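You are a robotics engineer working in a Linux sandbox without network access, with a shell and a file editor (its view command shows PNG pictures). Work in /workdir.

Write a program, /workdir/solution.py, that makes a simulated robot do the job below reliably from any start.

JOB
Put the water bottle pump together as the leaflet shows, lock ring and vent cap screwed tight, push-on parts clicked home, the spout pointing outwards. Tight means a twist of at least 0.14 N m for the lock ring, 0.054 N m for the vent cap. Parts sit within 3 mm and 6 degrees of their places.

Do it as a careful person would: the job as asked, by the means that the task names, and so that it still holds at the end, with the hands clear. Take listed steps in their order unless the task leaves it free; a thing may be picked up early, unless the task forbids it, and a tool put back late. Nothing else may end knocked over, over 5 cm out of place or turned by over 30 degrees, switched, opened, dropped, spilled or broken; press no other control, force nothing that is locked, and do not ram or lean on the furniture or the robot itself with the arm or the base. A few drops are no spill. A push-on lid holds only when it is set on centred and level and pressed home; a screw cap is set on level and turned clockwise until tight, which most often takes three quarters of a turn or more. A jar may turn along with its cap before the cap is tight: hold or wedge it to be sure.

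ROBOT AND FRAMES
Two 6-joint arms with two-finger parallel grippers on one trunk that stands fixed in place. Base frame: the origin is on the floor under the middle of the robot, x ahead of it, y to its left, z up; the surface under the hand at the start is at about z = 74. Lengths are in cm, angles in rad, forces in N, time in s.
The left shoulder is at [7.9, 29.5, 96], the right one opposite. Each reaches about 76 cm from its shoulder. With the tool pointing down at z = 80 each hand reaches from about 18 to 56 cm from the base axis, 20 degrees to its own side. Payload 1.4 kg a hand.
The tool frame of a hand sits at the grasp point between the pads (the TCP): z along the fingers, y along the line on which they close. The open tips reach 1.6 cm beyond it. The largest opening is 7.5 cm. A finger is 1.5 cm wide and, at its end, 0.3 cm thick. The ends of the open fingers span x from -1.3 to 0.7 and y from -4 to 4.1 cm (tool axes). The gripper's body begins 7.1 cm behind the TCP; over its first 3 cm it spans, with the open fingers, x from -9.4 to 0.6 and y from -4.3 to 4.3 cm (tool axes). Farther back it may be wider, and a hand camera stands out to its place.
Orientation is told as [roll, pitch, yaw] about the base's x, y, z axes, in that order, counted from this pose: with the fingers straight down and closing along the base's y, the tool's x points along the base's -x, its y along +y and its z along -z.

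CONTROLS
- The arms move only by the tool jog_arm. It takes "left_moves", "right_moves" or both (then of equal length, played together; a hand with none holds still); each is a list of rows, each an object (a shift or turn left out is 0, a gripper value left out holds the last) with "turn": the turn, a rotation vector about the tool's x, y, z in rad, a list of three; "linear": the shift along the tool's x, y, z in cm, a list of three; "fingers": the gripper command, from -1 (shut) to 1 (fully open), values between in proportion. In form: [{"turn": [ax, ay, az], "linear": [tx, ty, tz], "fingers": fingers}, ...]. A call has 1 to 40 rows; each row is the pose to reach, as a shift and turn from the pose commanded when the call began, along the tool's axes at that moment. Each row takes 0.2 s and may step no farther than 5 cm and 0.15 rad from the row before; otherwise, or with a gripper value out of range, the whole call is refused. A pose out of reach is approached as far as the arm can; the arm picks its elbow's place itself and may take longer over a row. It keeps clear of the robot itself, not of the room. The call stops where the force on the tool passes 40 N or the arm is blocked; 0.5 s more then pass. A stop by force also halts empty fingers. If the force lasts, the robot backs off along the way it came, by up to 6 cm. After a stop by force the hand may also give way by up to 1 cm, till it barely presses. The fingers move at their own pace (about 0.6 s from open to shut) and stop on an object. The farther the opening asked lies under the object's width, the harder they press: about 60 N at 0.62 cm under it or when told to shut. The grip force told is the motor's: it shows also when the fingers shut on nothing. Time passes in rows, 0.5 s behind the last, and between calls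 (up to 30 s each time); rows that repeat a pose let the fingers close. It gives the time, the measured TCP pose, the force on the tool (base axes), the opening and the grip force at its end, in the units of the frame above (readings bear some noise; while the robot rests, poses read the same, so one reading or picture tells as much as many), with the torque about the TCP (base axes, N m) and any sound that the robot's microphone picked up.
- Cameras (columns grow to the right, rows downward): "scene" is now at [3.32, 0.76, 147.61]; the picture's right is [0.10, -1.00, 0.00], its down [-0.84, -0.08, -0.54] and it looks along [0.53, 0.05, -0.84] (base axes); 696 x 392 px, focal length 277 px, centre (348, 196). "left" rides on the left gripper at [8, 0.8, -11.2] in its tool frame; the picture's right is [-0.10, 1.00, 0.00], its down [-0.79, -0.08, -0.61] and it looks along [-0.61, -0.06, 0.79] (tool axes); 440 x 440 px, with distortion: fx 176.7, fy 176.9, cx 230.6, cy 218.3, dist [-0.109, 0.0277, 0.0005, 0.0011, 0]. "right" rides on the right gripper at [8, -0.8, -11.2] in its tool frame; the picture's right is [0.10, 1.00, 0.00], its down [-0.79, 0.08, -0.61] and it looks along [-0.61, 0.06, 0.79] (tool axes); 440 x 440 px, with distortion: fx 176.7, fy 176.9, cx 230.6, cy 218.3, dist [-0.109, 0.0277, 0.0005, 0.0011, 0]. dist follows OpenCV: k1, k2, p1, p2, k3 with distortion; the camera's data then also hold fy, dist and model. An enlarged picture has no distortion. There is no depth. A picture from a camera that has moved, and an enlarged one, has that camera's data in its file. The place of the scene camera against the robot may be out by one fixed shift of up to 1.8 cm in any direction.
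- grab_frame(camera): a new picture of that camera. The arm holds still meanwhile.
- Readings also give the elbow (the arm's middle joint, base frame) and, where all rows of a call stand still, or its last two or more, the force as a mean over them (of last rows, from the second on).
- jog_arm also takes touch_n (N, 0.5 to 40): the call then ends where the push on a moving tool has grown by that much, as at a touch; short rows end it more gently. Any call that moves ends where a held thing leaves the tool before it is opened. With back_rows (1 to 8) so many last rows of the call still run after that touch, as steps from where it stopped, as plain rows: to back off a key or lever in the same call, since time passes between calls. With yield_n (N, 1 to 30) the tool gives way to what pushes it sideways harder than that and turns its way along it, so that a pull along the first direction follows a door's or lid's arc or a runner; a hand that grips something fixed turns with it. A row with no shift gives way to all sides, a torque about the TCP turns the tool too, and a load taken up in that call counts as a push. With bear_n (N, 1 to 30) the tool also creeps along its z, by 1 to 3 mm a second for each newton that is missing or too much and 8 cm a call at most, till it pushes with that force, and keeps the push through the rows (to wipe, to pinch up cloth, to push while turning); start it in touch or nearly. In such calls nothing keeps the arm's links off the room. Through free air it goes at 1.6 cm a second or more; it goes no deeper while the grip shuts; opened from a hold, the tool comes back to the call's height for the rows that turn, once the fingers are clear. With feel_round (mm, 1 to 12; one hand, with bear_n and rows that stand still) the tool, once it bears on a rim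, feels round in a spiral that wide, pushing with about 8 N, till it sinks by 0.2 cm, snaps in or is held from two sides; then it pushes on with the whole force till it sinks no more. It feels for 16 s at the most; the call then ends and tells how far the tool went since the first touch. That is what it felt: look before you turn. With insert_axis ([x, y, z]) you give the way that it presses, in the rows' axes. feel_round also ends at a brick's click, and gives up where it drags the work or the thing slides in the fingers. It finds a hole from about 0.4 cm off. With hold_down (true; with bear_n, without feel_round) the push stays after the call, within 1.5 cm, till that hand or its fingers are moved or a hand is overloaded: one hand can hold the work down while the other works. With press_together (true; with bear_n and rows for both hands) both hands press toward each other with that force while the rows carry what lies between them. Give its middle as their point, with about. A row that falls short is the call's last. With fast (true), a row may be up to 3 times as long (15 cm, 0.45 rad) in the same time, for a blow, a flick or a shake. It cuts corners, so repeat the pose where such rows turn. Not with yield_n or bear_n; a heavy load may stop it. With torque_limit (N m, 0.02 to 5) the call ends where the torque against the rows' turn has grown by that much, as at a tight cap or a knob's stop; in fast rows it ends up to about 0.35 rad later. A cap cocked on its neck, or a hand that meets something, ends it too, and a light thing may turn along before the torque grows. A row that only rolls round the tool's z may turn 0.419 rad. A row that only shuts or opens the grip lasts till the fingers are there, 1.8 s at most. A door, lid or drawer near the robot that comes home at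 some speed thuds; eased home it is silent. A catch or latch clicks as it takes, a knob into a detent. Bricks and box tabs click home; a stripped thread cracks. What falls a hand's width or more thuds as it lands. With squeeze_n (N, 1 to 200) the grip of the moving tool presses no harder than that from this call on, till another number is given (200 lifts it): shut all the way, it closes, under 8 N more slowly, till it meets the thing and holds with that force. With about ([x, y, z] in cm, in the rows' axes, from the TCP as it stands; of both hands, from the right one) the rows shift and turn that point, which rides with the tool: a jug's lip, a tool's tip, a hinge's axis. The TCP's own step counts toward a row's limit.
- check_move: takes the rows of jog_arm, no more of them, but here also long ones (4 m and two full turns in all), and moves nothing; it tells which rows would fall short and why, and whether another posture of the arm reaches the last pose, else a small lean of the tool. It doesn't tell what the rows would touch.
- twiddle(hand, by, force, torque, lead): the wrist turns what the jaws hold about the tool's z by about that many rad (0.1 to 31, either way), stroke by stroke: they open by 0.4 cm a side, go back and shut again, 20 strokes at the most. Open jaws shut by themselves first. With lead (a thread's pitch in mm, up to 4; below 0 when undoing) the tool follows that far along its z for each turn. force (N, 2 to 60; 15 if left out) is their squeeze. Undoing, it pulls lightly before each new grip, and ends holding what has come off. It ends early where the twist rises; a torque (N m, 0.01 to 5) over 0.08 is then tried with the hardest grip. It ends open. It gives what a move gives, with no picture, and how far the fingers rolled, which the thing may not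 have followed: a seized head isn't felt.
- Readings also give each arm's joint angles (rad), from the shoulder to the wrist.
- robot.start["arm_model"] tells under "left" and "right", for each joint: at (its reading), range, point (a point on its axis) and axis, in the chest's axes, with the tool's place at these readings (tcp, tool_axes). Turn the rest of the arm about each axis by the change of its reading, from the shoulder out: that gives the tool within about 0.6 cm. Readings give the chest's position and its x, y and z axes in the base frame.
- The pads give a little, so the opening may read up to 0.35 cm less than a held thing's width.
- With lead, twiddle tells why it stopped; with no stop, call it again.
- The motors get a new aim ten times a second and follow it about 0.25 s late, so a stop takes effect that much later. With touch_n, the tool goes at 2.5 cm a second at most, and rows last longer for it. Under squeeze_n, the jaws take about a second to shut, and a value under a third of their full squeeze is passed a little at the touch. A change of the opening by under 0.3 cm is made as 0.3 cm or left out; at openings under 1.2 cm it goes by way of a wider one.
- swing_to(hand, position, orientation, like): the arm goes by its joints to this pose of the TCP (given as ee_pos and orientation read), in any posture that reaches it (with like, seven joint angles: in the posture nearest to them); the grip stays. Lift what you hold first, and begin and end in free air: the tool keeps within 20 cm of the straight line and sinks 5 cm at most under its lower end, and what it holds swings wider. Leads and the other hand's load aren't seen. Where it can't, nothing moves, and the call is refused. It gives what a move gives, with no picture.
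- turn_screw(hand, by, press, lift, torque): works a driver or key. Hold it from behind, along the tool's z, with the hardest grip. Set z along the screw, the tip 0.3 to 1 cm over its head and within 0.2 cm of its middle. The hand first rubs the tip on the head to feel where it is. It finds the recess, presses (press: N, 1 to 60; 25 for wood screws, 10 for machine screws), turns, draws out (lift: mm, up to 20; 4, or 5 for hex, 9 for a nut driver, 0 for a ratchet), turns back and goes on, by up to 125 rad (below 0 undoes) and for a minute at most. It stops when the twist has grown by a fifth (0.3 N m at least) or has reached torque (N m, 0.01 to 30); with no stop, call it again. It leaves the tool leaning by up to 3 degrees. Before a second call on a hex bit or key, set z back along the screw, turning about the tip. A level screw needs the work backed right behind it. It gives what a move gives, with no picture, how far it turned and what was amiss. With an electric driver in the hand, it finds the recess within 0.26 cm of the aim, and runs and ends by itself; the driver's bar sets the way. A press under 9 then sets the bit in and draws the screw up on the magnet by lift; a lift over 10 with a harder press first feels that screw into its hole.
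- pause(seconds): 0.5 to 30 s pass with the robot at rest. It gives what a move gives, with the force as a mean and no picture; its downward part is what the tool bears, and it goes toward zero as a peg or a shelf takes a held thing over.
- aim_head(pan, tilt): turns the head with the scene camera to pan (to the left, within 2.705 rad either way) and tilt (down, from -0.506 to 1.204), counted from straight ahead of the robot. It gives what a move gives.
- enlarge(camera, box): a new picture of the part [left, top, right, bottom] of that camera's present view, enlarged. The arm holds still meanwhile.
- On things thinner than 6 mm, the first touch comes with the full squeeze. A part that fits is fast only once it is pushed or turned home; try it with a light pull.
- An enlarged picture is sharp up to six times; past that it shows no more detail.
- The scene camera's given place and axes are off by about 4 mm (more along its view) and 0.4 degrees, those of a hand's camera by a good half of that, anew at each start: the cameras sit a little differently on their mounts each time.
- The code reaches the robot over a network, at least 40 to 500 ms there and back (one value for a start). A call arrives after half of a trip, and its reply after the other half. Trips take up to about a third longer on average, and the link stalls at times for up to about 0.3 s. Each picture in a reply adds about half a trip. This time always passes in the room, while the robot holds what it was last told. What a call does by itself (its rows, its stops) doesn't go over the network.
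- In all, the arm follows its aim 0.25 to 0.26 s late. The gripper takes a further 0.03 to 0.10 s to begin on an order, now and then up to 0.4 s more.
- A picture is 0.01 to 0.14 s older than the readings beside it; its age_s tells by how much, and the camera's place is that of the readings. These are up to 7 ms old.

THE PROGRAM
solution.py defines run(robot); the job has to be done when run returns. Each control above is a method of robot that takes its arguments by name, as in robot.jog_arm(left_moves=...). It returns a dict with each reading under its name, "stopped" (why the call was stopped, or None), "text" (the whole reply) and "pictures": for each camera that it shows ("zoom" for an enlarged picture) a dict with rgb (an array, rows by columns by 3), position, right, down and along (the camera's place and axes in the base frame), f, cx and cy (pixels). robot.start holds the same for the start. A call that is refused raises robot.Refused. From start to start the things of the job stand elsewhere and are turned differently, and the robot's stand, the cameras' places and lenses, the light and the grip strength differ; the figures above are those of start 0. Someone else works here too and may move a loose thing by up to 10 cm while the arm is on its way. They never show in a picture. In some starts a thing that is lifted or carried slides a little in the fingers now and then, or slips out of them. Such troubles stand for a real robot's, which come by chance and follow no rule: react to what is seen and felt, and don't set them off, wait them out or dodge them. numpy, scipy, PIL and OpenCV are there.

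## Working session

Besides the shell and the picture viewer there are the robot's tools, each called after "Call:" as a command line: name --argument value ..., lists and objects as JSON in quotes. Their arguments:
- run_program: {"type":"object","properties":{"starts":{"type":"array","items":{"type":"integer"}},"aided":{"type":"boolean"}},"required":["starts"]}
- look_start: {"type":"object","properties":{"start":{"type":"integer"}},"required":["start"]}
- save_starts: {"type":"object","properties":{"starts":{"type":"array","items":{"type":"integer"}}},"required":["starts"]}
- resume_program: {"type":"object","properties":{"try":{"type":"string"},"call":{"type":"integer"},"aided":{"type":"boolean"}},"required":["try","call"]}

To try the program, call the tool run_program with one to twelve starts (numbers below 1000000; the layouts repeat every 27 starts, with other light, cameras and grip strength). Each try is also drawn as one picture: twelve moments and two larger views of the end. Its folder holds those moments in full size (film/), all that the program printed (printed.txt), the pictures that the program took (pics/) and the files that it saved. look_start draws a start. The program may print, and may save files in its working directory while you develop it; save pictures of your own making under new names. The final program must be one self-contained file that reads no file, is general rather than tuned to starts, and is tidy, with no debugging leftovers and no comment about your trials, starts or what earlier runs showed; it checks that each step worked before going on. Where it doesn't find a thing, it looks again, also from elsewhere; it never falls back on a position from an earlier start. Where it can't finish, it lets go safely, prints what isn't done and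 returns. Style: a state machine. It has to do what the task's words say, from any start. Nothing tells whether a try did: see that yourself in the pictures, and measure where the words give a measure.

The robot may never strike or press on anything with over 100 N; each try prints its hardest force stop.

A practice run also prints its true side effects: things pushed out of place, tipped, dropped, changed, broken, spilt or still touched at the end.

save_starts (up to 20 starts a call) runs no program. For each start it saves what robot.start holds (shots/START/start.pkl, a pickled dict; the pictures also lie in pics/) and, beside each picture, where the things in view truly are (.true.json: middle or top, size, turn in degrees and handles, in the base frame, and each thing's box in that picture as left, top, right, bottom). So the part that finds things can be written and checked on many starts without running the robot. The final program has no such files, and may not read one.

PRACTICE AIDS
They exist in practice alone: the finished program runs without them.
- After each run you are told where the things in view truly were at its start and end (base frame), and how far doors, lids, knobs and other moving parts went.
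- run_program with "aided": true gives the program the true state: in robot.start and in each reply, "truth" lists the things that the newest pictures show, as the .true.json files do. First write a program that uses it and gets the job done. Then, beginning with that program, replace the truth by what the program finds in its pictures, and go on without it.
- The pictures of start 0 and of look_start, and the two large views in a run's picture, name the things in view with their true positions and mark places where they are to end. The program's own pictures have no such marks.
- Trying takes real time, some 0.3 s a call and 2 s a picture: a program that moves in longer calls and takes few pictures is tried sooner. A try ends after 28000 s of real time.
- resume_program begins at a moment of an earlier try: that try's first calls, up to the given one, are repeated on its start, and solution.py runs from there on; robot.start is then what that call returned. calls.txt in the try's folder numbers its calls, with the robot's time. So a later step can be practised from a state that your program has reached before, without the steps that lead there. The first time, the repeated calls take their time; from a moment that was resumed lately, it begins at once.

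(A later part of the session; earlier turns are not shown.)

```bash
cd /workdir && cat src/k_bench.py
```

```text
# ---------------------------------------------------------------- arranging things
# The pump is light. For screwing, and for work on one of its arms, the other hand holds it by an arm.

RING_LEAN = -0.4        # the hand that turns the lock ring leans away from the holding one
DRAG = 9.0              # how far a part is drawn in at a time


class Bench(Hands):
    """Decides where things are put, and gets a part into the hand that fits it."""

    def free_spots(self, part):
        """Places on the table, each with its distance from the nearest other thing, edge or wall."""
        table = self.sight.table
        spots = np.array([(x, y, TABLE) for x in np.arange(22, 62, 2.0) for y in np.arange(-40, 41, 2.0)])
        columns = self.room(self.arms[0], [part]).columns
        clear = (cdist(spots[:, :2], columns[:, :2]) - columns[:, 2]).min(1, initial=20.0)
        return spots, np.min([clear, table.inside(spots) - 1, table.from_walls(spots) - 3, 44 - abs(spots[:, 1])], axis=0)

    def staging(self, part, taker):
        """Free places (cost, spot) from which that arm can take the part, the cheaper the more easily."""
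        spots, clear = self.free_spots(part)
        clear -= part.kind.radius
        reach = np.linalg.norm((spots - taker.chain.points[0])[:, :2], axis=1)
        pump = 20.0 if part is self.body or not self.body.known else np.linalg.norm(spots - self.body.middle, axis=1)
        cost = np.maximum(abs(reach - 37) - 5, 0) / 4 + np.maximum(5 - clear, 0) + np.maximum(19 - pump, 0) / 3
        usable = np.flatnonzero((clear > 1.5) & (reach > 25) & (reach < 62) & (pump > 9))
        return [(cost[i], spots[i]) for i in usable]

    def midway(self, part):
        """Other free places (cost, spot, no turn), the best being those that both arms get at."""
        spots, clear = self.free_spots(part)
        clear -= part.kind.radius
        reach = np.max([np.linalg.norm((spots - arm.chain.points[0])[:, :2], axis=1) for arm in self.arms], axis=0)
        cost = np.maximum(reach - 48, 0) / 4 + np.maximum(6 - clear, 0)
        usable = np.flatnonzero((clear > 1.5) & (np.linalg.norm((spots - part.middle)[:, :2], axis=1) > 6))
        return [(cost[i], spots[i], None) for i in usable]

    def placing(self, grasp, part, places, useful=None, T=None):
        """The cost and pose of the best place (cost, spot, turn or None) at which the grasp can set the part down.

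        The turn counts from T, by default the way in which the part rested."""
        arm, T = grasp.arm, set_down(part.kind, grasp.rest) if T is None else T
        room, best, tried = self.room(arm, [part, self.dish if part.kind is BALL else part], True), (np.inf, None), 0
        for cost, spot, given in sorted(places, key=lambda place: place[0]):
            if cost >= best[0] or tried > (12 if best[1] is not None else 150):
                break
            if norm(spot - arm.chain.points[0]) > 72:
                continue
            ahead = azimuth(spot - arm.chain.points[0]) - tool_yaw(T @ grasp.tool)
            for turn in [ahead + t for t in (0, 0.6, -0.6, 1.2, -1.2)] if given is None else [given]:
                R = rot(turn * EZ)
                place = pose(spot + R @ (T[:3, 3] - (*apply(T, part.kind.middle)[:2], TABLE)), R @ T[:3, :3])
                if arm.joints_for(grasp.above(place @ grasp.tool), 0.08) is not None:
                    tried += 1
                    clear = standing(room, grasp, place @ grasp.tool)
                    if clear is not None and cost + 2.5 - clear < best[0] and (useful is None or useful(place)):
                        best = (cost + 2.5 - clear, place)
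        return None if best[1] is None else best

    def towards(self, part, places, useful=None):
        """The cost of a grasp for carrying the part to one of these places."""
        rest = set_down(part.kind, part.pose)
        return per_grasp(lambda grasp: self.placing(grasp, part, places, useful, rest))

    def move(self, part, cost):
        """Carries a part to where the cost of its grasps says. Tells if there was a way."""
        grasp, place = self.choose_grasp(part, cost)
        if grasp is not None:
            self.pick(part, grasp)
            self.put_down(grasp.arm, place)
        return grasp is not None

    def put_away(self, arm):
        """Sets down what the hand holds, where it came from if that is still free."""
        part, grasp = arm.load, arm.grasp
        origin = apply(grasp.rest, part.kind.middle)
        origin[2] = TABLE + (min(grasp.rest[2, 3] - TABLE, DISH_FLOOR) if part.kind is BALL else 0)
        found = self.placing(grasp, part, [(-3, origin, 0.0)] + [(*place, None) for place in self.staging(part, arm)])
        if found is None:
            raise Setback(f"nowhere to put the {part.kind.name}")
        self.put_down(arm, found[1])

    def drag(self, part):
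        """Hooks the shut fingertips into or behind a low part that no hand can take, and draws it towards the robot.

        The hand is rolled on its side, since it reaches farther so."""
        skin, ways = apply(part.pose, part.skin()), []
        top = skin[:, 2].max()
        for arm, lean, roll in itertools.product(self.arms, np.arange(0.6, 1.2, 0.04), (1.4, -1.4, 1.6, -1.6)):
            ahead, room = azimuth(part.middle - arm.chain.points[0]), self.room(arm, [part], alone=True)
            past = -0.1 if part.kind in (SEAL, RING) else ((skin - part.middle) @ heading(ahead)).max() + 0.8
            spot = np.r_[part.middle[:2], top - 0.1] + past * heading(ahead)
            grasp = Grasp(arm, part.pose, tip_at(spot, tool_axes(ahead, lean) @ rot(roll * EZ)), 0.0, top, play=0.0)
            clear = standing(room, grasp, part.pose @ grasp.tool)
            for way in (-DRAG * heading(ahead + turn) for turn in (0, 0.4, -0.4) if clear is not None):
                q = arm.joints_for(pose(way) @ part.pose @ grasp.tool)
                track = np.array([(*(part.middle + share * way), part.kind.across / 2) for share in (0.3, 0.6, 1)])
                if q is not None and self.sight.table.inside(part.middle + way) > 5:
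                    free = min(room.clearance(q, 0.0, low=True), room.distance(track), 0.7)
                    ways.append((clear + 2 * free + self.whim * self.chance.random(), grasp, way))
        if not ways or top > TABLE + 3:
            raise Setback(f"no way to bring the {part.kind.name}")
        _, grasp, way = max(ways, key=lambda w: w[0])
        arm = grasp.arm
        self.park(self.partner(arm))
        self.reach(part, grasp)
        part.forget()
        arm.draw(way, 3.0)
        self.lift(arm, grasp.rise)

    # ------------------------------------------------------------ where the pump has to stand

    def room_then(self, arm, kind):
        """The arm's room by the time that this kind of part is fitted."""
        return self.room(arm, [self.parts[k] for k in (BODY, *STEPS[:STEPS.index(kind) + 1])], alone=True)

    def holding(self, helper, kind, at):
        """The grasp by which the helper holds the pump, standing at that pose, for work on this kind of part."""
        T = tip_at(4.6 * kind.brace * EX, tool_axes(np.pi * (kind.brace > 0), 0.76))
        return Grasp(helper, at, at @ T, 1.76 if kind.brace > 0 else CAP.width, TABLE + 6.5)

    def work_room(self, worker, kind, at, screwing=False):
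        """The worker's room with the pump at that pose; None if it has to be held and can't be."""
        room = self.room_then(worker, kind)
        if kind.brace and (screwing or kind is not RING):
            grasp = self.holding(self.partner(worker), kind, at)
            q = grasp.arm.joints_for(at @ grasp.tool)
            if q is None:
                return None
            room.other = grasp.arm.beads(q, grasp.opening)
        return room

    def approaches(self, room, kind, tool, at, spare=0.0):
        """The cost and the part's seated pose for each way in which the arm, holding it so, can fit it."""
        for turn in np.arange(24) * np.pi / 12 if kind.round else [0]:
            place = kind.seat @ pose(R=rot(turn * EZ))
            if kind.allows(tool_yaw(place @ tool)):
                down, up = (room.arm.joints_for(lifted(at @ place, h) @ tool, 0.1 + spare) for h in (0, kind.entry + 4.5))
                bend = 0 if down is None or up is None else room.arm.chain.bend(down)
                if bend > 0.6 + 2 * spare:
                    clear = min(2.5, *(room.clearance(q, kind.width + 1.5) for q in (down, up)))
                    if clear > 0.5 + 5 * spare:
                        awkward = 0.5 * abs(down[5]) + 3 * abs(down[4] - np.pi / 2) + 6 * max(0.9 - bend, 0)
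                        yield 2.5 - clear + awkward, place

    def turning(self, worker, kind, at):
        """The worker's grasp in the middle of a stroke on the ring or cap, its lean and the strokes' yaws."""
        room, lean = self.work_room(worker, kind, at, screwing=True), RING_LEAN if kind is RING else kind.lean
        centre, yaw = apply(at @ kind.seat, (kind.hold - TIP) * EZ), azimuth(-at[:3, 0])
        yaws = [] if room is None else sweep(room, centre, lean, yaw, 0.55, min(kind.width + 1.8, OPENING))
        T = tip_at(centre + kind.thread * EZ, tool_axes(np.mean(yaws) if len(yaws) else yaw, lean))
        return Grasp(worker, at, T, kind.width, TABLE + PUMP_TOP), lean, yaws

    def can_work(self, worker, kind, at, spare=0.0):
        """Whether that arm can do this step with the pump standing at that pose."""
        if kind.brace:
            grasp, around = self.holding(self.partner(worker), kind, at), self.room_then(self.partner(worker), kind)
            around.columns[:, 2] += 8 * spare
            if standing(around, grasp, at @ grasp.tool, spare) is None:
                return False
        if kind.thread:
            grasp, _, yaws = self.turning(worker, kind, at)
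            if len(yaws) < 6 + 25 * spare or worker.joints_for(grasp.above(at @ grasp.tool), 0.05 + spare) is None:
                return False
        return any(self.approaches(self.work_room(worker, kind, at), kind, from_above(kind), at, spare))

    def stations(self, kinds, spare):
        """Places (cost, spot, turn) for the pump at which one arm can do all these steps."""
        spots, clear = self.free_spots(self.body)
        options, found, now = [], [], azimuth(self.body.pose[:3, 0])
        brace = sum(kind.brace for kind in kinds)
        for worker in self.arms:
            own, other = ((spots - arm.chain.points[0])[:, :2] for arm in (worker, self.partner(worker)))
            near, far = np.linalg.norm(own, axis=1), np.linalg.norm(other, axis=1)
            cost = np.maximum(11 - clear, 0) / 2 + np.maximum(abs(near - 38) - 4, 0) / 3
            cost += np.maximum(abs(far - 50) - 6, 0) / 3 if brace else np.maximum(far - 44, 0) / 10
            for i in np.flatnonzero((clear > 4.5) & (near > 25) & (near < 50) & (far < 68 if brace else True)):
                yaw = azimuth(other[i]) + np.pi * (brace > 0)
                options += [(cost[i] + abs(t), worker, spots[i], yaw + t)
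                            for t in (np.arange(-1.2, 1.3, 0.3) if brace else [now - yaw])]
        columns = self.room(self.arms[0], [self.body]).columns
        for cost, worker, spot, yaw in sorted(options, key=lambda option: option[0])[:2500]:
            at = pose(spot, rot(yaw * EZ))
            ends = apply(at, [OUTLET * EX, VENT * EX]) if brace else [spot]
            if (cdist(np.array(ends)[:, :2], columns[:, :2]) - columns[:, 2]).min(initial=9) > (2.5 if brace else 7.5):
                if all(self.can_work(worker, kind, at, spare) for kind in kinds[::-1]):
                    found.append((cost, apply(at, BODY.middle * (1, 1, 0)), yaw - now if brace else None))
            if len(found) >= 30:
                break
        return found

    def station(self, kind):
        """The arms that can do this step. If there is none, it moves the pump instead, for the steps to come too."""
        ahead = STEPS[STEPS.index(kind):STEPS.index(CAP) + 1] or STEPS[STEPS.index(kind):]
        needed = 2 if kind is BELLOWS else 1        # the pump isn't carried while the bellows is loose
        workers = [arm for arm in self.arms
                   if all(self.can_work(arm, ahead[i], self.body.pose, 0.03 * i) for i in range(needed))]
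        if workers:
            return workers
        halfway = []
        for count, spare in [(n, 0.1) for n in range(len(ahead), needed - 1, -1)] + [(needed, 0.04)]:
            places = self.stations(ahead[:count], spare)
            if places and self.move(self.body, self.towards(self.body, places)):
                return []
            halfway += [(cost, spot, wrap(turn) * share) for cost, spot, turn in places[:8] if turn is not None
                        for share in (0.5, 0.5 - np.pi / max(abs(wrap(turn)), 1))]
        if not any(self.move(self.body, self.towards(self.body, places)) for places in (halfway, self.midway(self.body))):
            raise Setback("no place for the pump")
        return []

    # ------------------------------------------------------------ bringing a part

    def meeting(self, giver, part, tool, spare=0.0):
        """The cost, the part's nearly upright pose in the air and the taker's grasp for handing the part over."""
        kind, taker, best = part.kind, self.partner(giver), (np.inf, None, None)
        if tool[0 if kind is SPOUT else 2, 0] > -0.6 - 4 * spare:       # the giver's hand has to be right side up
            return None
        if kind is PIPE and tool[2, 2] < -0.25 + spare:                 # or it hides the pipe from the taker
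            return None
        hand = from_above(kind) if kind is SPOUT else from_above(kind, azimuth(tool[:3, 2]))
        grasp = Grasp(taker, pose(TABLE * EZ), pose(TABLE * EZ) @ hand, kind.width, TABLE + kind.height)
        rooms = [self.room(arm, [part], alone=True) for arm in (giver, taker)]
        for tilt, z, lead in itertools.product((0.22, 0.35, 0.5), (84, 88, 91, 81), (0, 0.35, -0.35, 0.7, -0.7)):
            for x, y in itertools.product((36, 42, 31, 47, 26), (6, 13, 0, 19, -6, -12)):
                spot = np.array([x, taker.sign * y, z])
                yaw = azimuth(spot - giver.chain.points[0]) + lead
                T = pose(spot, rot(tilt * heading(yaw + np.pi / 2)) @ rot((yaw - azimuth(tool[:3, 2])) * EZ))
                q, back = (giver.joints_for(T @ tool @ pose(-d * EZ), 0.12 + spare) for d in (0, 5))
                down, up = (taker.joints_for(S, 0.12 + spare) for S in (T @ hand, grasp.above(T @ hand)))
                if all(j is not None for j in (q, back, down, up)) and taker.chain.bend(up) > 0.55:
                    clear = min(rooms[0].clearance(j, 4.0, apply(inv(tool), kind.skin)) for j in (q, back))
                    rooms[1].other = giver.beads(q, 1.0 if kind is SPOUT else 1.9)
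                    if clear > 1.8 + 10 * spare and (standing(rooms[1], grasp, T @ hand, 0.03 + spare) or 0) > 14 * spare:
                        cost = 3 * tilt + abs(z - 84) / 8 + abs(lead) / 2 + abs(down[5]) / 2
                        best = min(best, (cost, T, grasp), key=lambda b: b[0])
            if best[1] is not None:
                return best[0], best[1:]
        return None

    def hand_over(self, giver):
        """Turns what the hand holds upright, and lets the other hand take it from above."""
        part = giver.load
        self.sight.look(giver, part)
        plan = self.meeting(giver, part, inv(part.local))
        if plan is None:
            raise Setback(f"the {part.kind.name} can't be handed over as it is held")
        T, grasp = plan[1]
        self.travel(giver, giver.joints_for(T @ inv(part.local)))
        if not self.sight.look(giver, part) | self.sight.look(self.sight.head, part):
            raise Setback(f"the {part.kind.name} can't be seen in the hand")
        self.take(part, grasp)
        self.release(giver, 1.6)
        giver.slide_to(giver.pose @ pose(-5 * EZ))
        self.check_load(grasp.arm)
        self.park(giver)

    def tipping(self, grasp, part):
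        """The cost and pose for setting a part down, with the hand leant the other way, so that it tips upwards."""
        T = grasp.rest @ grasp.tool
        for lean in (-0.78, -0.65, -0.5) if grasp.slant > 0.7 and abs(T[2, 1]) < 0.1 else ():
            hand = pose(R=tool_axes(tool_yaw(T), lean))
            tipped = hand @ inv(grasp.tool)
            if tipped[2, 2] > grasp.rest[2, 2] + 0.6:
                lowest = min(apply(tipped, part.kind.skin)[:, 2].min(), -tip_at(0 * EZ, hand[:3, :3])[2, 3] - 0.1)
                places = [(*place, None) for place in self.staging(part, grasp.arm)]
                found = self.placing(grasp, part, places, T=lifted(tipped, TABLE - lowest))
                if found is not None:
                    return found
        return None

    def bring(self, part, workers):
        """Gets the part into the hand of one of these arms, which it returns, or else goes a step towards that."""
        kind, at = part.kind, self.body.pose
        rooms = {arm: self.work_room(arm, kind, at) for arm in (self.arms if kind is BALL else workers)}

        @per_grasp
        def fitting(grasp):
            if grasp.arm in rooms and grasp.slant < (1.0 if kind is BALL else 0.25):
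                return min(self.approaches(rooms[grasp.arm], kind, grasp.tool, at), key=lambda a: a[0], default=None)
            return None

        @per_grasp
        def passing(grasp):
            return self.meeting(grasp.arm, part, grasp.tool, spare=0.05) if grasp.arm in takers else None

        if part.upright:
            cost, takers = fitting, workers
        elif kind in (PIPE, SPOUT):
            cost, takers = passing, [self.partner(arm) for arm in workers]
        else:
            cost, takers = per_grasp(lambda grasp: self.tipping(grasp, part)), self.arms
        grasp, plan = self.choose_grasp(part, cost)
        if grasp is None:
            direct = self.towards(part, *self.targets(part, takers, cost))
            by_stages = self.towards(part, *self.targets(part, self.arms, direct))
            if not any(self.move(part, way) for way in (direct, by_stages, self.towards(part, self.midway(part)))):
                self.drag(part)
            return None
        self.pick(part, grasp)
        if cost is fitting:
            return grasp.arm
        if cost is passing:
            self.hand_over(grasp.arm)
            return self.partner(grasp.arm)
        self.put_down(grasp.arm, plan)
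        return None

    def targets(self, part, takers, cost):
        """Places for a part, and a test of whether one of these arms finds a useful grasp there."""
        kind, rest, places, tested = part.kind, part.pose, [], {}
        rooms = [self.room(arm, [part], alone=True) for arm in takers]
        standing_up = abs(rest[2, 2]) > 0.9
        plain = kind.round and standing_up

        def useful(T):
            key = (*T[:2, 3].round(), *(() if plain else T[:2, :3].round(1).flat))
            if key not in tested:
                tested[key] = any((standing(room, grasp, T @ grasp.tool, 0.05) or 0) > 1.2 and cost(grasp) is not None
                                  for room in rooms for grasp in grasps(room.arm, part, T))
            return tested[key]

        axis = azimuth(rest[:3, 0 if kind is SPOUT else 2]) + np.pi * (kind is SPOUT and standing_up or kind not in (PIPE, SPOUT))
        for arm in takers:
            for effort, spot in self.staging(part, arm):
                ahead = azimuth(spot - arm.chain.points[0])
                places += [(effort, spot, None)] if plain else [
                    (effort + abs(t) / 2, spot, ahead + t - axis) for t in (0, 0.7, -0.7, 1.3, -1.3)]
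        return places, useful


def per_grasp(cost):
    """Remembers a cost that depends only on the arm and on how it holds the part."""
    known = {}

    def remembered(grasp):
        key = (grasp.arm, *grasp.tool[:3].round(1).flat)
        if key not in known:
            known[key] = cost(grasp)
        return known[key]
    return remembered
```

```bash
cd /workdir && cat src/j_hands.py src/i_plan.py
```

```text
# ---------------------------------------------------------------- taking and putting

class Lost(Setback):
    """A part isn't where it was believed to be."""

    def __init__(self, part):
        super().__init__(f"the {part.kind.name} is not where it was")
        self.part = part


class Hands:
    """The two arms' everyday skills."""

    def __init__(self, robot):
        self.link, self.belief = Link(robot), Belief()
        self.arms = [Arm(self.link, side, self.belief) for side in ("left", "right")]
        clearest_first = (SEAL, DISH, BALL, CAGE, RING, CAP, TOP, SPOUT, BELLOWS, BODY, PIPE)
        self.parts = {kind: Part(kind, self.belief) for kind in clearest_first}
        self.body, self.dish = self.parts[BODY], self.parts[DISH]
        self.ball_in_dish()
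        self.sight = Sight(self.link, self.belief, list(self.parts.values()))
        self.chance, self.whim = np.random.default_rng(0), 0.0      # after setbacks, other grasps get their turn

    def ball_in_dish(self):
        self.parts[BALL].attach(pose(DISH_FLOOR * EZ), self.dish, variance([0.03] * 3, [0.01] * 3))
        self.dish.fitted = [self.parts[BALL]]

    def partner(self, arm):
        return self.arms[arm is self.arms[0]]

    def room(self, arm, leave_out=(), alone=False):
        partner = self.partner(arm)
        return Room(self.sight, arm, leave_out, partner.beads(partner.home if alone else None))

    def travel(self, arm, goal, width=None):
        """Goes to these joint angles by a clear way."""
        if goal is None:
            raise Setback(f"out of the {arm.side} arm's reach")
        arm.find_aim()
        carried = None if arm.load is None else apply(arm.load.local, arm.load.skin())
        arm.follow(self.room(arm).route(goal, max(arm.width, width or 0), carried), width)
        self.check_load(arm)

    def park(self, arm):
        if abs(arm.q - arm.home).max() > 0.1:
            self.travel(arm, arm.home)

    def check_load(self, arm):
        part = arm.load
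        if part is not None and arm.width < 0.6 * arm.held_width:
            arm.load = None
            part.forget()
            raise Lost(part)

    def viewpoint(self, arm, point, turn, lean, distance):
        """Joints from which the hand's camera sees the point just ahead of the fingers; None if there are none."""
        R = tool_axes(azimuth(point - arm.chain.points[0]) + turn, lean)
        lens = arm.mount[:3, 3]
        q = arm.joints_for(pose(point - R @ (lens + distance * unit(np.array([3.5, 0, 1.5]) - lens)), R), 0.1)
        return q if q is not None and self.room(arm).clearance(q) > 3.5 else None

    def calibrate(self, arm):
        """Learns the arm's errors by looking at the parts from a few sides."""
        self.park(self.partner(arm))
        loose = [p for p in self.parts.values() if p.loose]
        lens_known, seen = False, 0
        for spot, turn, lean in (((40, 12), 0, 0.15), ((44, 0), 1.2, 0.1), ((40, 28), -1.2, 0.1), ((58, 8), 0, 0.6),
                                 ((34, 0), -0.7, 0.0), ((48, 20), 0.5, 0.4)):
            spot = np.array([spot[0], arm.sign * spot[1], TABLE])
            for part in sorted(loose, key=lambda p: norm(p.middle - spot) - 2 * p.kind.across):
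                q = self.viewpoint(arm, part.middle, turn, lean, 25.0)
                if q is not None:
                    self.travel(arm, q, OPENING)
                    if not lens_known:
                        arm.wood = self.sight.table.wood(self.sight.zoom(arm))
                        lens_known = self.sight.calibrate_lens(arm)
                    view = self.sight.zoom(arm, part.middle, 10.0)
                    for near in sorted(loose, key=lambda p: norm(p.middle - part.middle))[:4]:
                        if view.inside(view.project(near.middle), 25):
                            seen += self.sight.measure(view, near, least=0.6)
                    break
            if seen >= 9:
                break
        return lens_known and seen >= 3

    def choose_grasp(self, part, cost):
        """The grasp with the most room and the least cost, and what cost made of it; cost gives None for a useless one."""
        options = []
        for arm in self.arms:
            room = self.room(arm, [part, part.parent or part], alone=True)
            for grasp in grasps(arm, part, part.pose):
                clear = standing(room, grasp, part.pose @ grasp.tool)
                if clear is not None:
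                    q = arm.joints_for(part.pose @ grasp.tool)
                    awkward = 2 * grasp.slant + 15 * max(grasp.slant - 0.8, 0) + 0.25 * abs(q[5])
                    options.append((awkward - clear + self.whim * self.chance.random(), grasp))
        best = (np.inf, None, None)
        for own, grasp in sorted(options, key=lambda option: option[0]):
            if own < best[0]:
                more = cost(grasp)
                if more is not None and own + more[0] < best[0]:
                    best = (own + more[0], grasp, more[1])
        return best[1:]

    def reach(self, part, grasp):
        """Looks, goes down round the part, looks again and lands the open fingers."""
        arm, sign = grasp.arm, self.dish if part.parent is self.dish else part
        planned = part.pose
        self.travel(arm, arm.joints_for(grasp.above(planned @ grasp.tool), 0.03), grasp.opening)
        if not self.sight.look(arm, sign, reach=1.5, least=0.38 if isinstance(part.parent, Arm) else 0.5):
            raise Lost(sign)
        if norm(gap(part.pose, planned) * (1, 1, 1, 5, 5, 5)) > 2.5:
            raise Setback(f"the {part.kind.name} has moved")
        T = part.pose @ grasp.tool
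        arm.slide_to(lifted(T, 1.4))
        arm.hover(T, apply(T, TIP * EZ), within=0.25, tilt=0.03)
        if not self.sight.look(arm, sign, least=0.4):
            raise Lost(sign)
        T = part.pose @ grasp.tool
        arm.hover(T, apply(T, TIP * EZ), within=0.12, tilt=0.02)
        arm.descend(T, apply(T, TIP * EZ))

    def take(self, part, grasp):
        """Shuts the fingers on the part."""
        arm = grasp.arm
        self.reach(part, grasp)
        arm.shut(part.kind.squeeze)
        local = inv(arm.pose) @ part.pose
        if not grasp.width - 0.6 < arm.width < grasp.width + 0.35:
            if isinstance(part.parent, Part):
                part.forget()
            raise Lost(part)
        if part.kind is CAGE and grasp.slant < 0.25 and (local @ grasp.tool)[2, 3] < -0.6:
            raise Setback("the fingers would reach into the pump's neck")
        standing_up = abs(part.pose[2, 2]) > 0.8
        if standing_up and part.kind.round:
            local[1, 3] = local[1, 2] * (local[2, 3] - 0.5) / local[2, 2]
        part.attach(local, arm, variance(0.1, 0.12, 0.12, 0.02, 0.03, 0.03))
        arm.load, arm.grasp, arm.held_width = part, grasp, arm.width
        if not standing_up:
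            part.loosen(self.sight.freedom(part))

    def lift(self, arm, height):
        arm.slide_to(drawn_up(arm.pose, height))
        self.check_load(arm)

    def withdraw(self, arm):
        """Eases off, opens a hand that carries nothing, and takes it up over the things round it."""
        if arm.strain.any():
            arm.relax()
        if arm.load is None and arm.grip_force > 2:
            arm.open(arm.width + 1.2)
        T, columns = arm.pose, self.room(arm).columns
        lowest = apply(T, [TIP * EZ, *(apply(arm.load.local, arm.load.skin()) if arm.load else [])])[:, 2].min()
        near = np.linalg.norm(columns[:, :2] - T[:2, 3], axis=1) < columns[:, 2] + 5
        height = max(columns[near, 3].max(initial=0) + 1.5, TABLE + 4) - lowest
        while height > 0.5 and arm.line(drawn_up(T, height)) is None:
            height -= 1
        if height > 0.5:
            self.lift(arm, height)

    def pick(self, part, grasp):
        self.park(self.partner(grasp.arm))
        self.take(part, grasp)
        self.withdraw(grasp.arm)

    def release(self, arm, by):
        arm.open(arm.width + by)
        arm.load = None

    def put_down(self, arm, place):
        """Sets what the hand holds on the table with this pose."""
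        part, grasp = arm.load, arm.grasp
        self.travel(arm, arm.joints_for(grasp.above(place @ grasp.tool), 0.03))
        self.sight.look(arm, part)
        T = lifted(place, -0.05) @ inv(part.local)
        with contextlib.suppress(Blocked):      # it has come to stand on something
            arm.slide_to(lifted(T, 1.4))
            arm.hover(T, place[:3, 3], within=0.3, tilt=0.025, turn=0.05)
            arm.descend(T, place[:3, 3])
        self.check_load(arm)
        self.release(arm, part.kind.play)
        part.rest(set_down(part.kind, part.pose))
        if part.kind is BALL and self.dish.known and norm((part.middle - self.dish.middle)[:2]) < 2:
            self.ball_in_dish()
        self.lift(arm, grasp.rise)

    def view(self, arms, point, distance):
        """Takes one of these arms to where its camera sees the point, and returns it; None if none gets there."""
        for lean in (0.1, 0.4, 0.7):
            for arm in sorted(arms, key=lambda arm: norm(arm.chain.points[0] - point)):
                for turn in self.whim * self.chance.uniform(-0.4, 0.4) + np.array([0, 0.6, -0.6]):
                    q = self.viewpoint(arm, point, turn, lean, distance)
                    if q is not None:
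                        self.travel(arm, q, OPENING)
                        return arm
        return None

    def seek(self, part):
        """Searches for a part with the hands' cameras: on the pump, in the dish and all over the table."""
        homes = [(self.dish, pose(DISH_FLOOR * EZ))] * (part.kind is BALL) + [(self.body, part.kind.seat)]
        for parent, at in homes if part.kind in STEPS else []:
            arm = self.view(self.arms, parent.middle, 25.0) if parent.known else None
            if arm is not None:
                self.sight.look(arm, parent)
                part.attach(at, parent, variance(0.5, 0.5, 0.3 + part.kind.entry / 2, 0.12, 0.12, 0.2))
                seen = self.sight.look(arm, part, least=0.42 if part.kind is SEAL else 0.55)
                self.park(arm)
                if seen:
                    if parent is self.dish:
                        self.ball_in_dish()
                    return True
                part.forget()
        for arm in self.arms:
            for x, y in ((38, 8), (38, 32), (60, 32), (60, 8)):
                if not part.known and self.view([arm], np.array([x, arm.sign * y, TABLE]), 34.0):
                    self.sight.search(part, self.sight.zoom(arm), [])
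            self.park(arm)
        return part.known


# ---------------------------------------------------------------- planning

class Room:
    """What one arm has to keep clear of, as things stand."""

    def __init__(self, sight, arm, leave_out, other):
        self.arm, self.table = arm, sight.table
        about = [p for p in sight.parts if p.loose and p not in leave_out and p.parent not in leave_out]
        self.columns = np.vstack([self.table.strangers, *(part.columns() for part in about)])
        self.other = other

    def distance(self, beads):
        """The least distance from these spheres to the things on the table."""
        beads = beads[beads[:, 2] - beads[:, 3] < TABLE + Table.TALL + 3]
        if not len(beads):
            return 9.0
        wall = np.maximum(self.table.from_walls(beads), beads[:, 2] - TABLE - Table.TALL) - beads[:, 3]
        aside = cdist(beads[:, :2], self.columns[:, :2]) - self.columns[:, 2]
        over = beads[:, 2:3] - self.columns[:, 3]
        d = np.hypot(np.maximum(aside, 0), np.maximum(over, 0)) + np.minimum(np.maximum(aside, over), 0)
        return min(wall.min() + 0.5, (d - beads[:, 3:]).min(initial=9.0))

    def clearance(self, q, width=None, carried=None, low=False):
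        """The arm's least distance from anything. With low, the fingers may come down to the table."""
        beads = self.arm.beads(q, width)
        if carried is not None:
            beads = np.vstack([np.c_[apply(self.arm.pose_at(q), carried), np.full(len(carried), 0.1)], beads])
        height = (beads[:, 2] - beads[:, 3] - TABLE)[-BULKY_BEADS if low else 0:].min()
        near = self.other[self.other[:, 3] > 1] if abs(self.other[0, 1] - beads[0, 1]) > 25 else self.other
        own, others = (b[:, 3] + (0.7 + self.arm.link.berth) * (b[:, 3] > 1.7) for b in (beads, near))
        partner = (cdist(beads[:, :3], near[:, :3]) - own[:, None] - others).min()
        folded = np.c_[beads[:, 0], abs(beads[:, 1]), beads[:, 2]]
        trunk, plate = ((np.linalg.norm(np.maximum(folded - corner, 0), axis=1) - beads[:, 3]).min()
                        for corner in ((11, 16, np.inf), PLATE_CORNER))
        return min(self.distance(beads), height, partner, trunk, plate)

    def along(self, path, to_beat, **how):
        """The least clearance on the way through these joint angles, as far as it stays over to_beat."""
        least = np.inf
        for a, b in zip(path, path[1:]):
            count = 1 + int((abs(b - a) * (50, 50, 40, 25, 18, 12)).max() / 2)
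            for i in range(count):
                least = min(least, self.clearance(a + (b - a) * (i + 1) / count, **how))
                if least <= to_beat:
                    return least
        return least

    def route(self, goal, width, carried):
        """Joint angles that lead to the goal well clear of everything."""
        arm, how = self.arm, dict(width=width, carried=carried)
        enough = min(2.5, self.clearance(arm.q, **how) - 0.2, self.clearance(goal, **how) - 0.2)

        def raised(q, by):
            return np.clip(q + by * np.array([0, -1, 0.1, 0.6, 0, 0]), arm.chain.low + 0.06, arm.chain.high - 0.06)

        def drawn_in(q, by):
            return q + by * (np.r_[q[0], arm.home[1:]] - q)

        vias = [[]] + [[raised(arm.q, by), raised(goal, by)] for by in (0.1, 0.2, 0.35)]
        vias += [[raised(arm.q, a), drawn_in(raised(arm.q, a), b), drawn_in(raised(goal, a), b), raised(goal, a)]
                 for a in (0.03, 0.15, 0.3) for b in (0.5, 1.0)]
        vias += [[drawn_in(raised(arm.q + share * (goal - arm.q), a), b) for share in shares]
                 for shares in ((0.3, 0.7), (0.15, 0.85), (0.3,), (0.5,), (0.7,), (0.15, 0.5), (0.5, 0.85))
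                 for a, b in ((0, 0.5), (0.2, 0), (0.15, 0.5), (0, 0.9), (0.4, 0.3))]
        best = (-np.inf, None)
        for via in vias:
            best = max(best, (self.along([arm.q, *via, goal], best[0], **how), [*via, goal]), key=lambda b: b[0])
            if best[0] >= enough:
                break
        if best[0] < min(0.5, enough - 0.5):
            raise Setback(f"no clear way for the {arm.side} arm")
        return best[1]


class Grasp:
    """A way to take a part that rests at some pose: the arm, the tool's pose in the part's frame, and the widths."""

    def __init__(self, arm, rest, T, width, top, slant=0.0, play=1.8):
        self.arm, self.rest, self.tool, self.width, self.slant = arm, rest, inv(rest) @ T, width, slant
        self.opening = min(width + play, OPENING)
        self.rise = max(top + 2.2 - apply(T, TIP * EZ)[2], 3.5)

    def above(self, T):
        """Where the hand waits before it goes down to T."""
        return drawn_up(T, self.rise)


def drawn_up(T, height):
    """A tool pose moved up, and back along the fingers if they lean."""
    return pose(T[:3, 3] + height * (EZ - 0.6 * T[:3, 2] * (1, 1, 0)), T[:3, :3])


def tip_at(place, R):
    """The tool pose with these axes whose fingertips' lowest point is at place."""
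    return pose(place - R @ (0.1 - 0.6 * np.clip(R[2, 0] / 0.55, -1, 1), 0, TIP), R)


def from_above(kind, yaw=np.pi, slant=0.0):
    """The tool's pose in the frame of an upright part that it holds."""
    return tip_at((kind.hold - TIP) * EZ, tool_axes(yaw, slant or kind.lean))


def grasps(arm, part, T):
    """The ways in which the arm might take the part when it rests at pose T."""
    kind, top = part.kind, apply(T, part.skin())[:, 2].max()
    ahead = azimuth(T[:3, 3] - arm.chain.points[0])
    if abs(T[2, 2]) > 0.9:
        taken, raised = (RING, RING.seat[2, 3]) if part.bears(RING) else (kind, 0.0)
        foot = pose(np.r_[T[:2, 3], apply(T, kind.skin)[:, 2].min() + raised])
        for lean in (0, 0.2, 0.4, 0.6, 0.78, 0.9, 0.97, -0.4):
            turns = np.arange(-1.8, 1.9, 0.3) if lean < 0.3 else np.arange(-0.9, 1, 0.3)
            for yaw in [azimuth(-T[:3, 0])] if kind is SPOUT else ahead + turns:
                if not part.bears(PIPE) or kind.allows(yaw - azimuth(T[:3, 0])):
                    yield Grasp(arm, T, foot @ from_above(taken, yaw, lean), taken.width, top, abs(lean), taken.play)
        return
    axis = unit(T[:3, 0 if kind is SPOUT else 2] * (1, 1, 0))
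    for sense in (1, -1):
        spot, width = {SPOUT: (TUBE + (3.55 - 0.35 * sense) * EX, 1.0), PIPE: ((0, 0, 0.75), 1.91)}.get(
            kind, ((0, 0, min(kind.height / 2, 2.3)), kind.width))
        centre = apply(T, spot)
        for lean in (0, 0.2, -0.2, 0.45, -0.45, 0.75):
            for roll in (0, 0.25, -0.25, 0.5, -0.5):
                R = rot(axis * roll) @ tool_axes(azimuth(sense * axis), lean)
                depth = min(0.7, (centre[2] - TABLE - 0.17 - abs(R[2, 1]) * (width / 2 + 1.1)) / np.cos(roll))
                if depth > 0.05:
                    place = centre - depth * rot(axis * roll) @ EZ
                    yield Grasp(arm, T, tip_at(place, R), width, top, np.hypot(lean, 2 * roll))


def standing(room, grasp, T, spare=0.0):
    """How well the arm can go down to tool pose T and up again: the clearance, or None if it can't."""
    down, up = room.arm.joints_for(T, 0.1 + spare), room.arm.joints_for(grasp.above(T), 0.08 + spare)
    if down is None or up is None:
        return None
    clear = min(room.clearance(q, grasp.opening, low=True) for q in (down, (down + up) / 2, up))
    if clear < 0.5 + 3 * min(spare, 0):
        return None
    return min(clear, 2.5, 8 * room.arm.chain.room(down), 6 * room.arm.chain.bend(down) - 1.1)


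def sweep(room, centre, lean, middle, leeway, width):
    """The tool yaws, from the largest down, over which the hand can turn round an upright part at centre."""
    def free(yaw):
        q = room.arm.joints_for(tip_at(centre, tool_axes(yaw, lean)), 0.15)
        return q is not None and room.clearance(q, width) > 1.0

    yaws = middle + np.linspace(leeway, -leeway, 1 + int(np.ceil(leeway / 0.05)))
    labels, count = ndimage.label([free(yaw) for yaw in yaws])
    return max((yaws[labels == i + 1] for i in range(count)), key=len, default=[])
```

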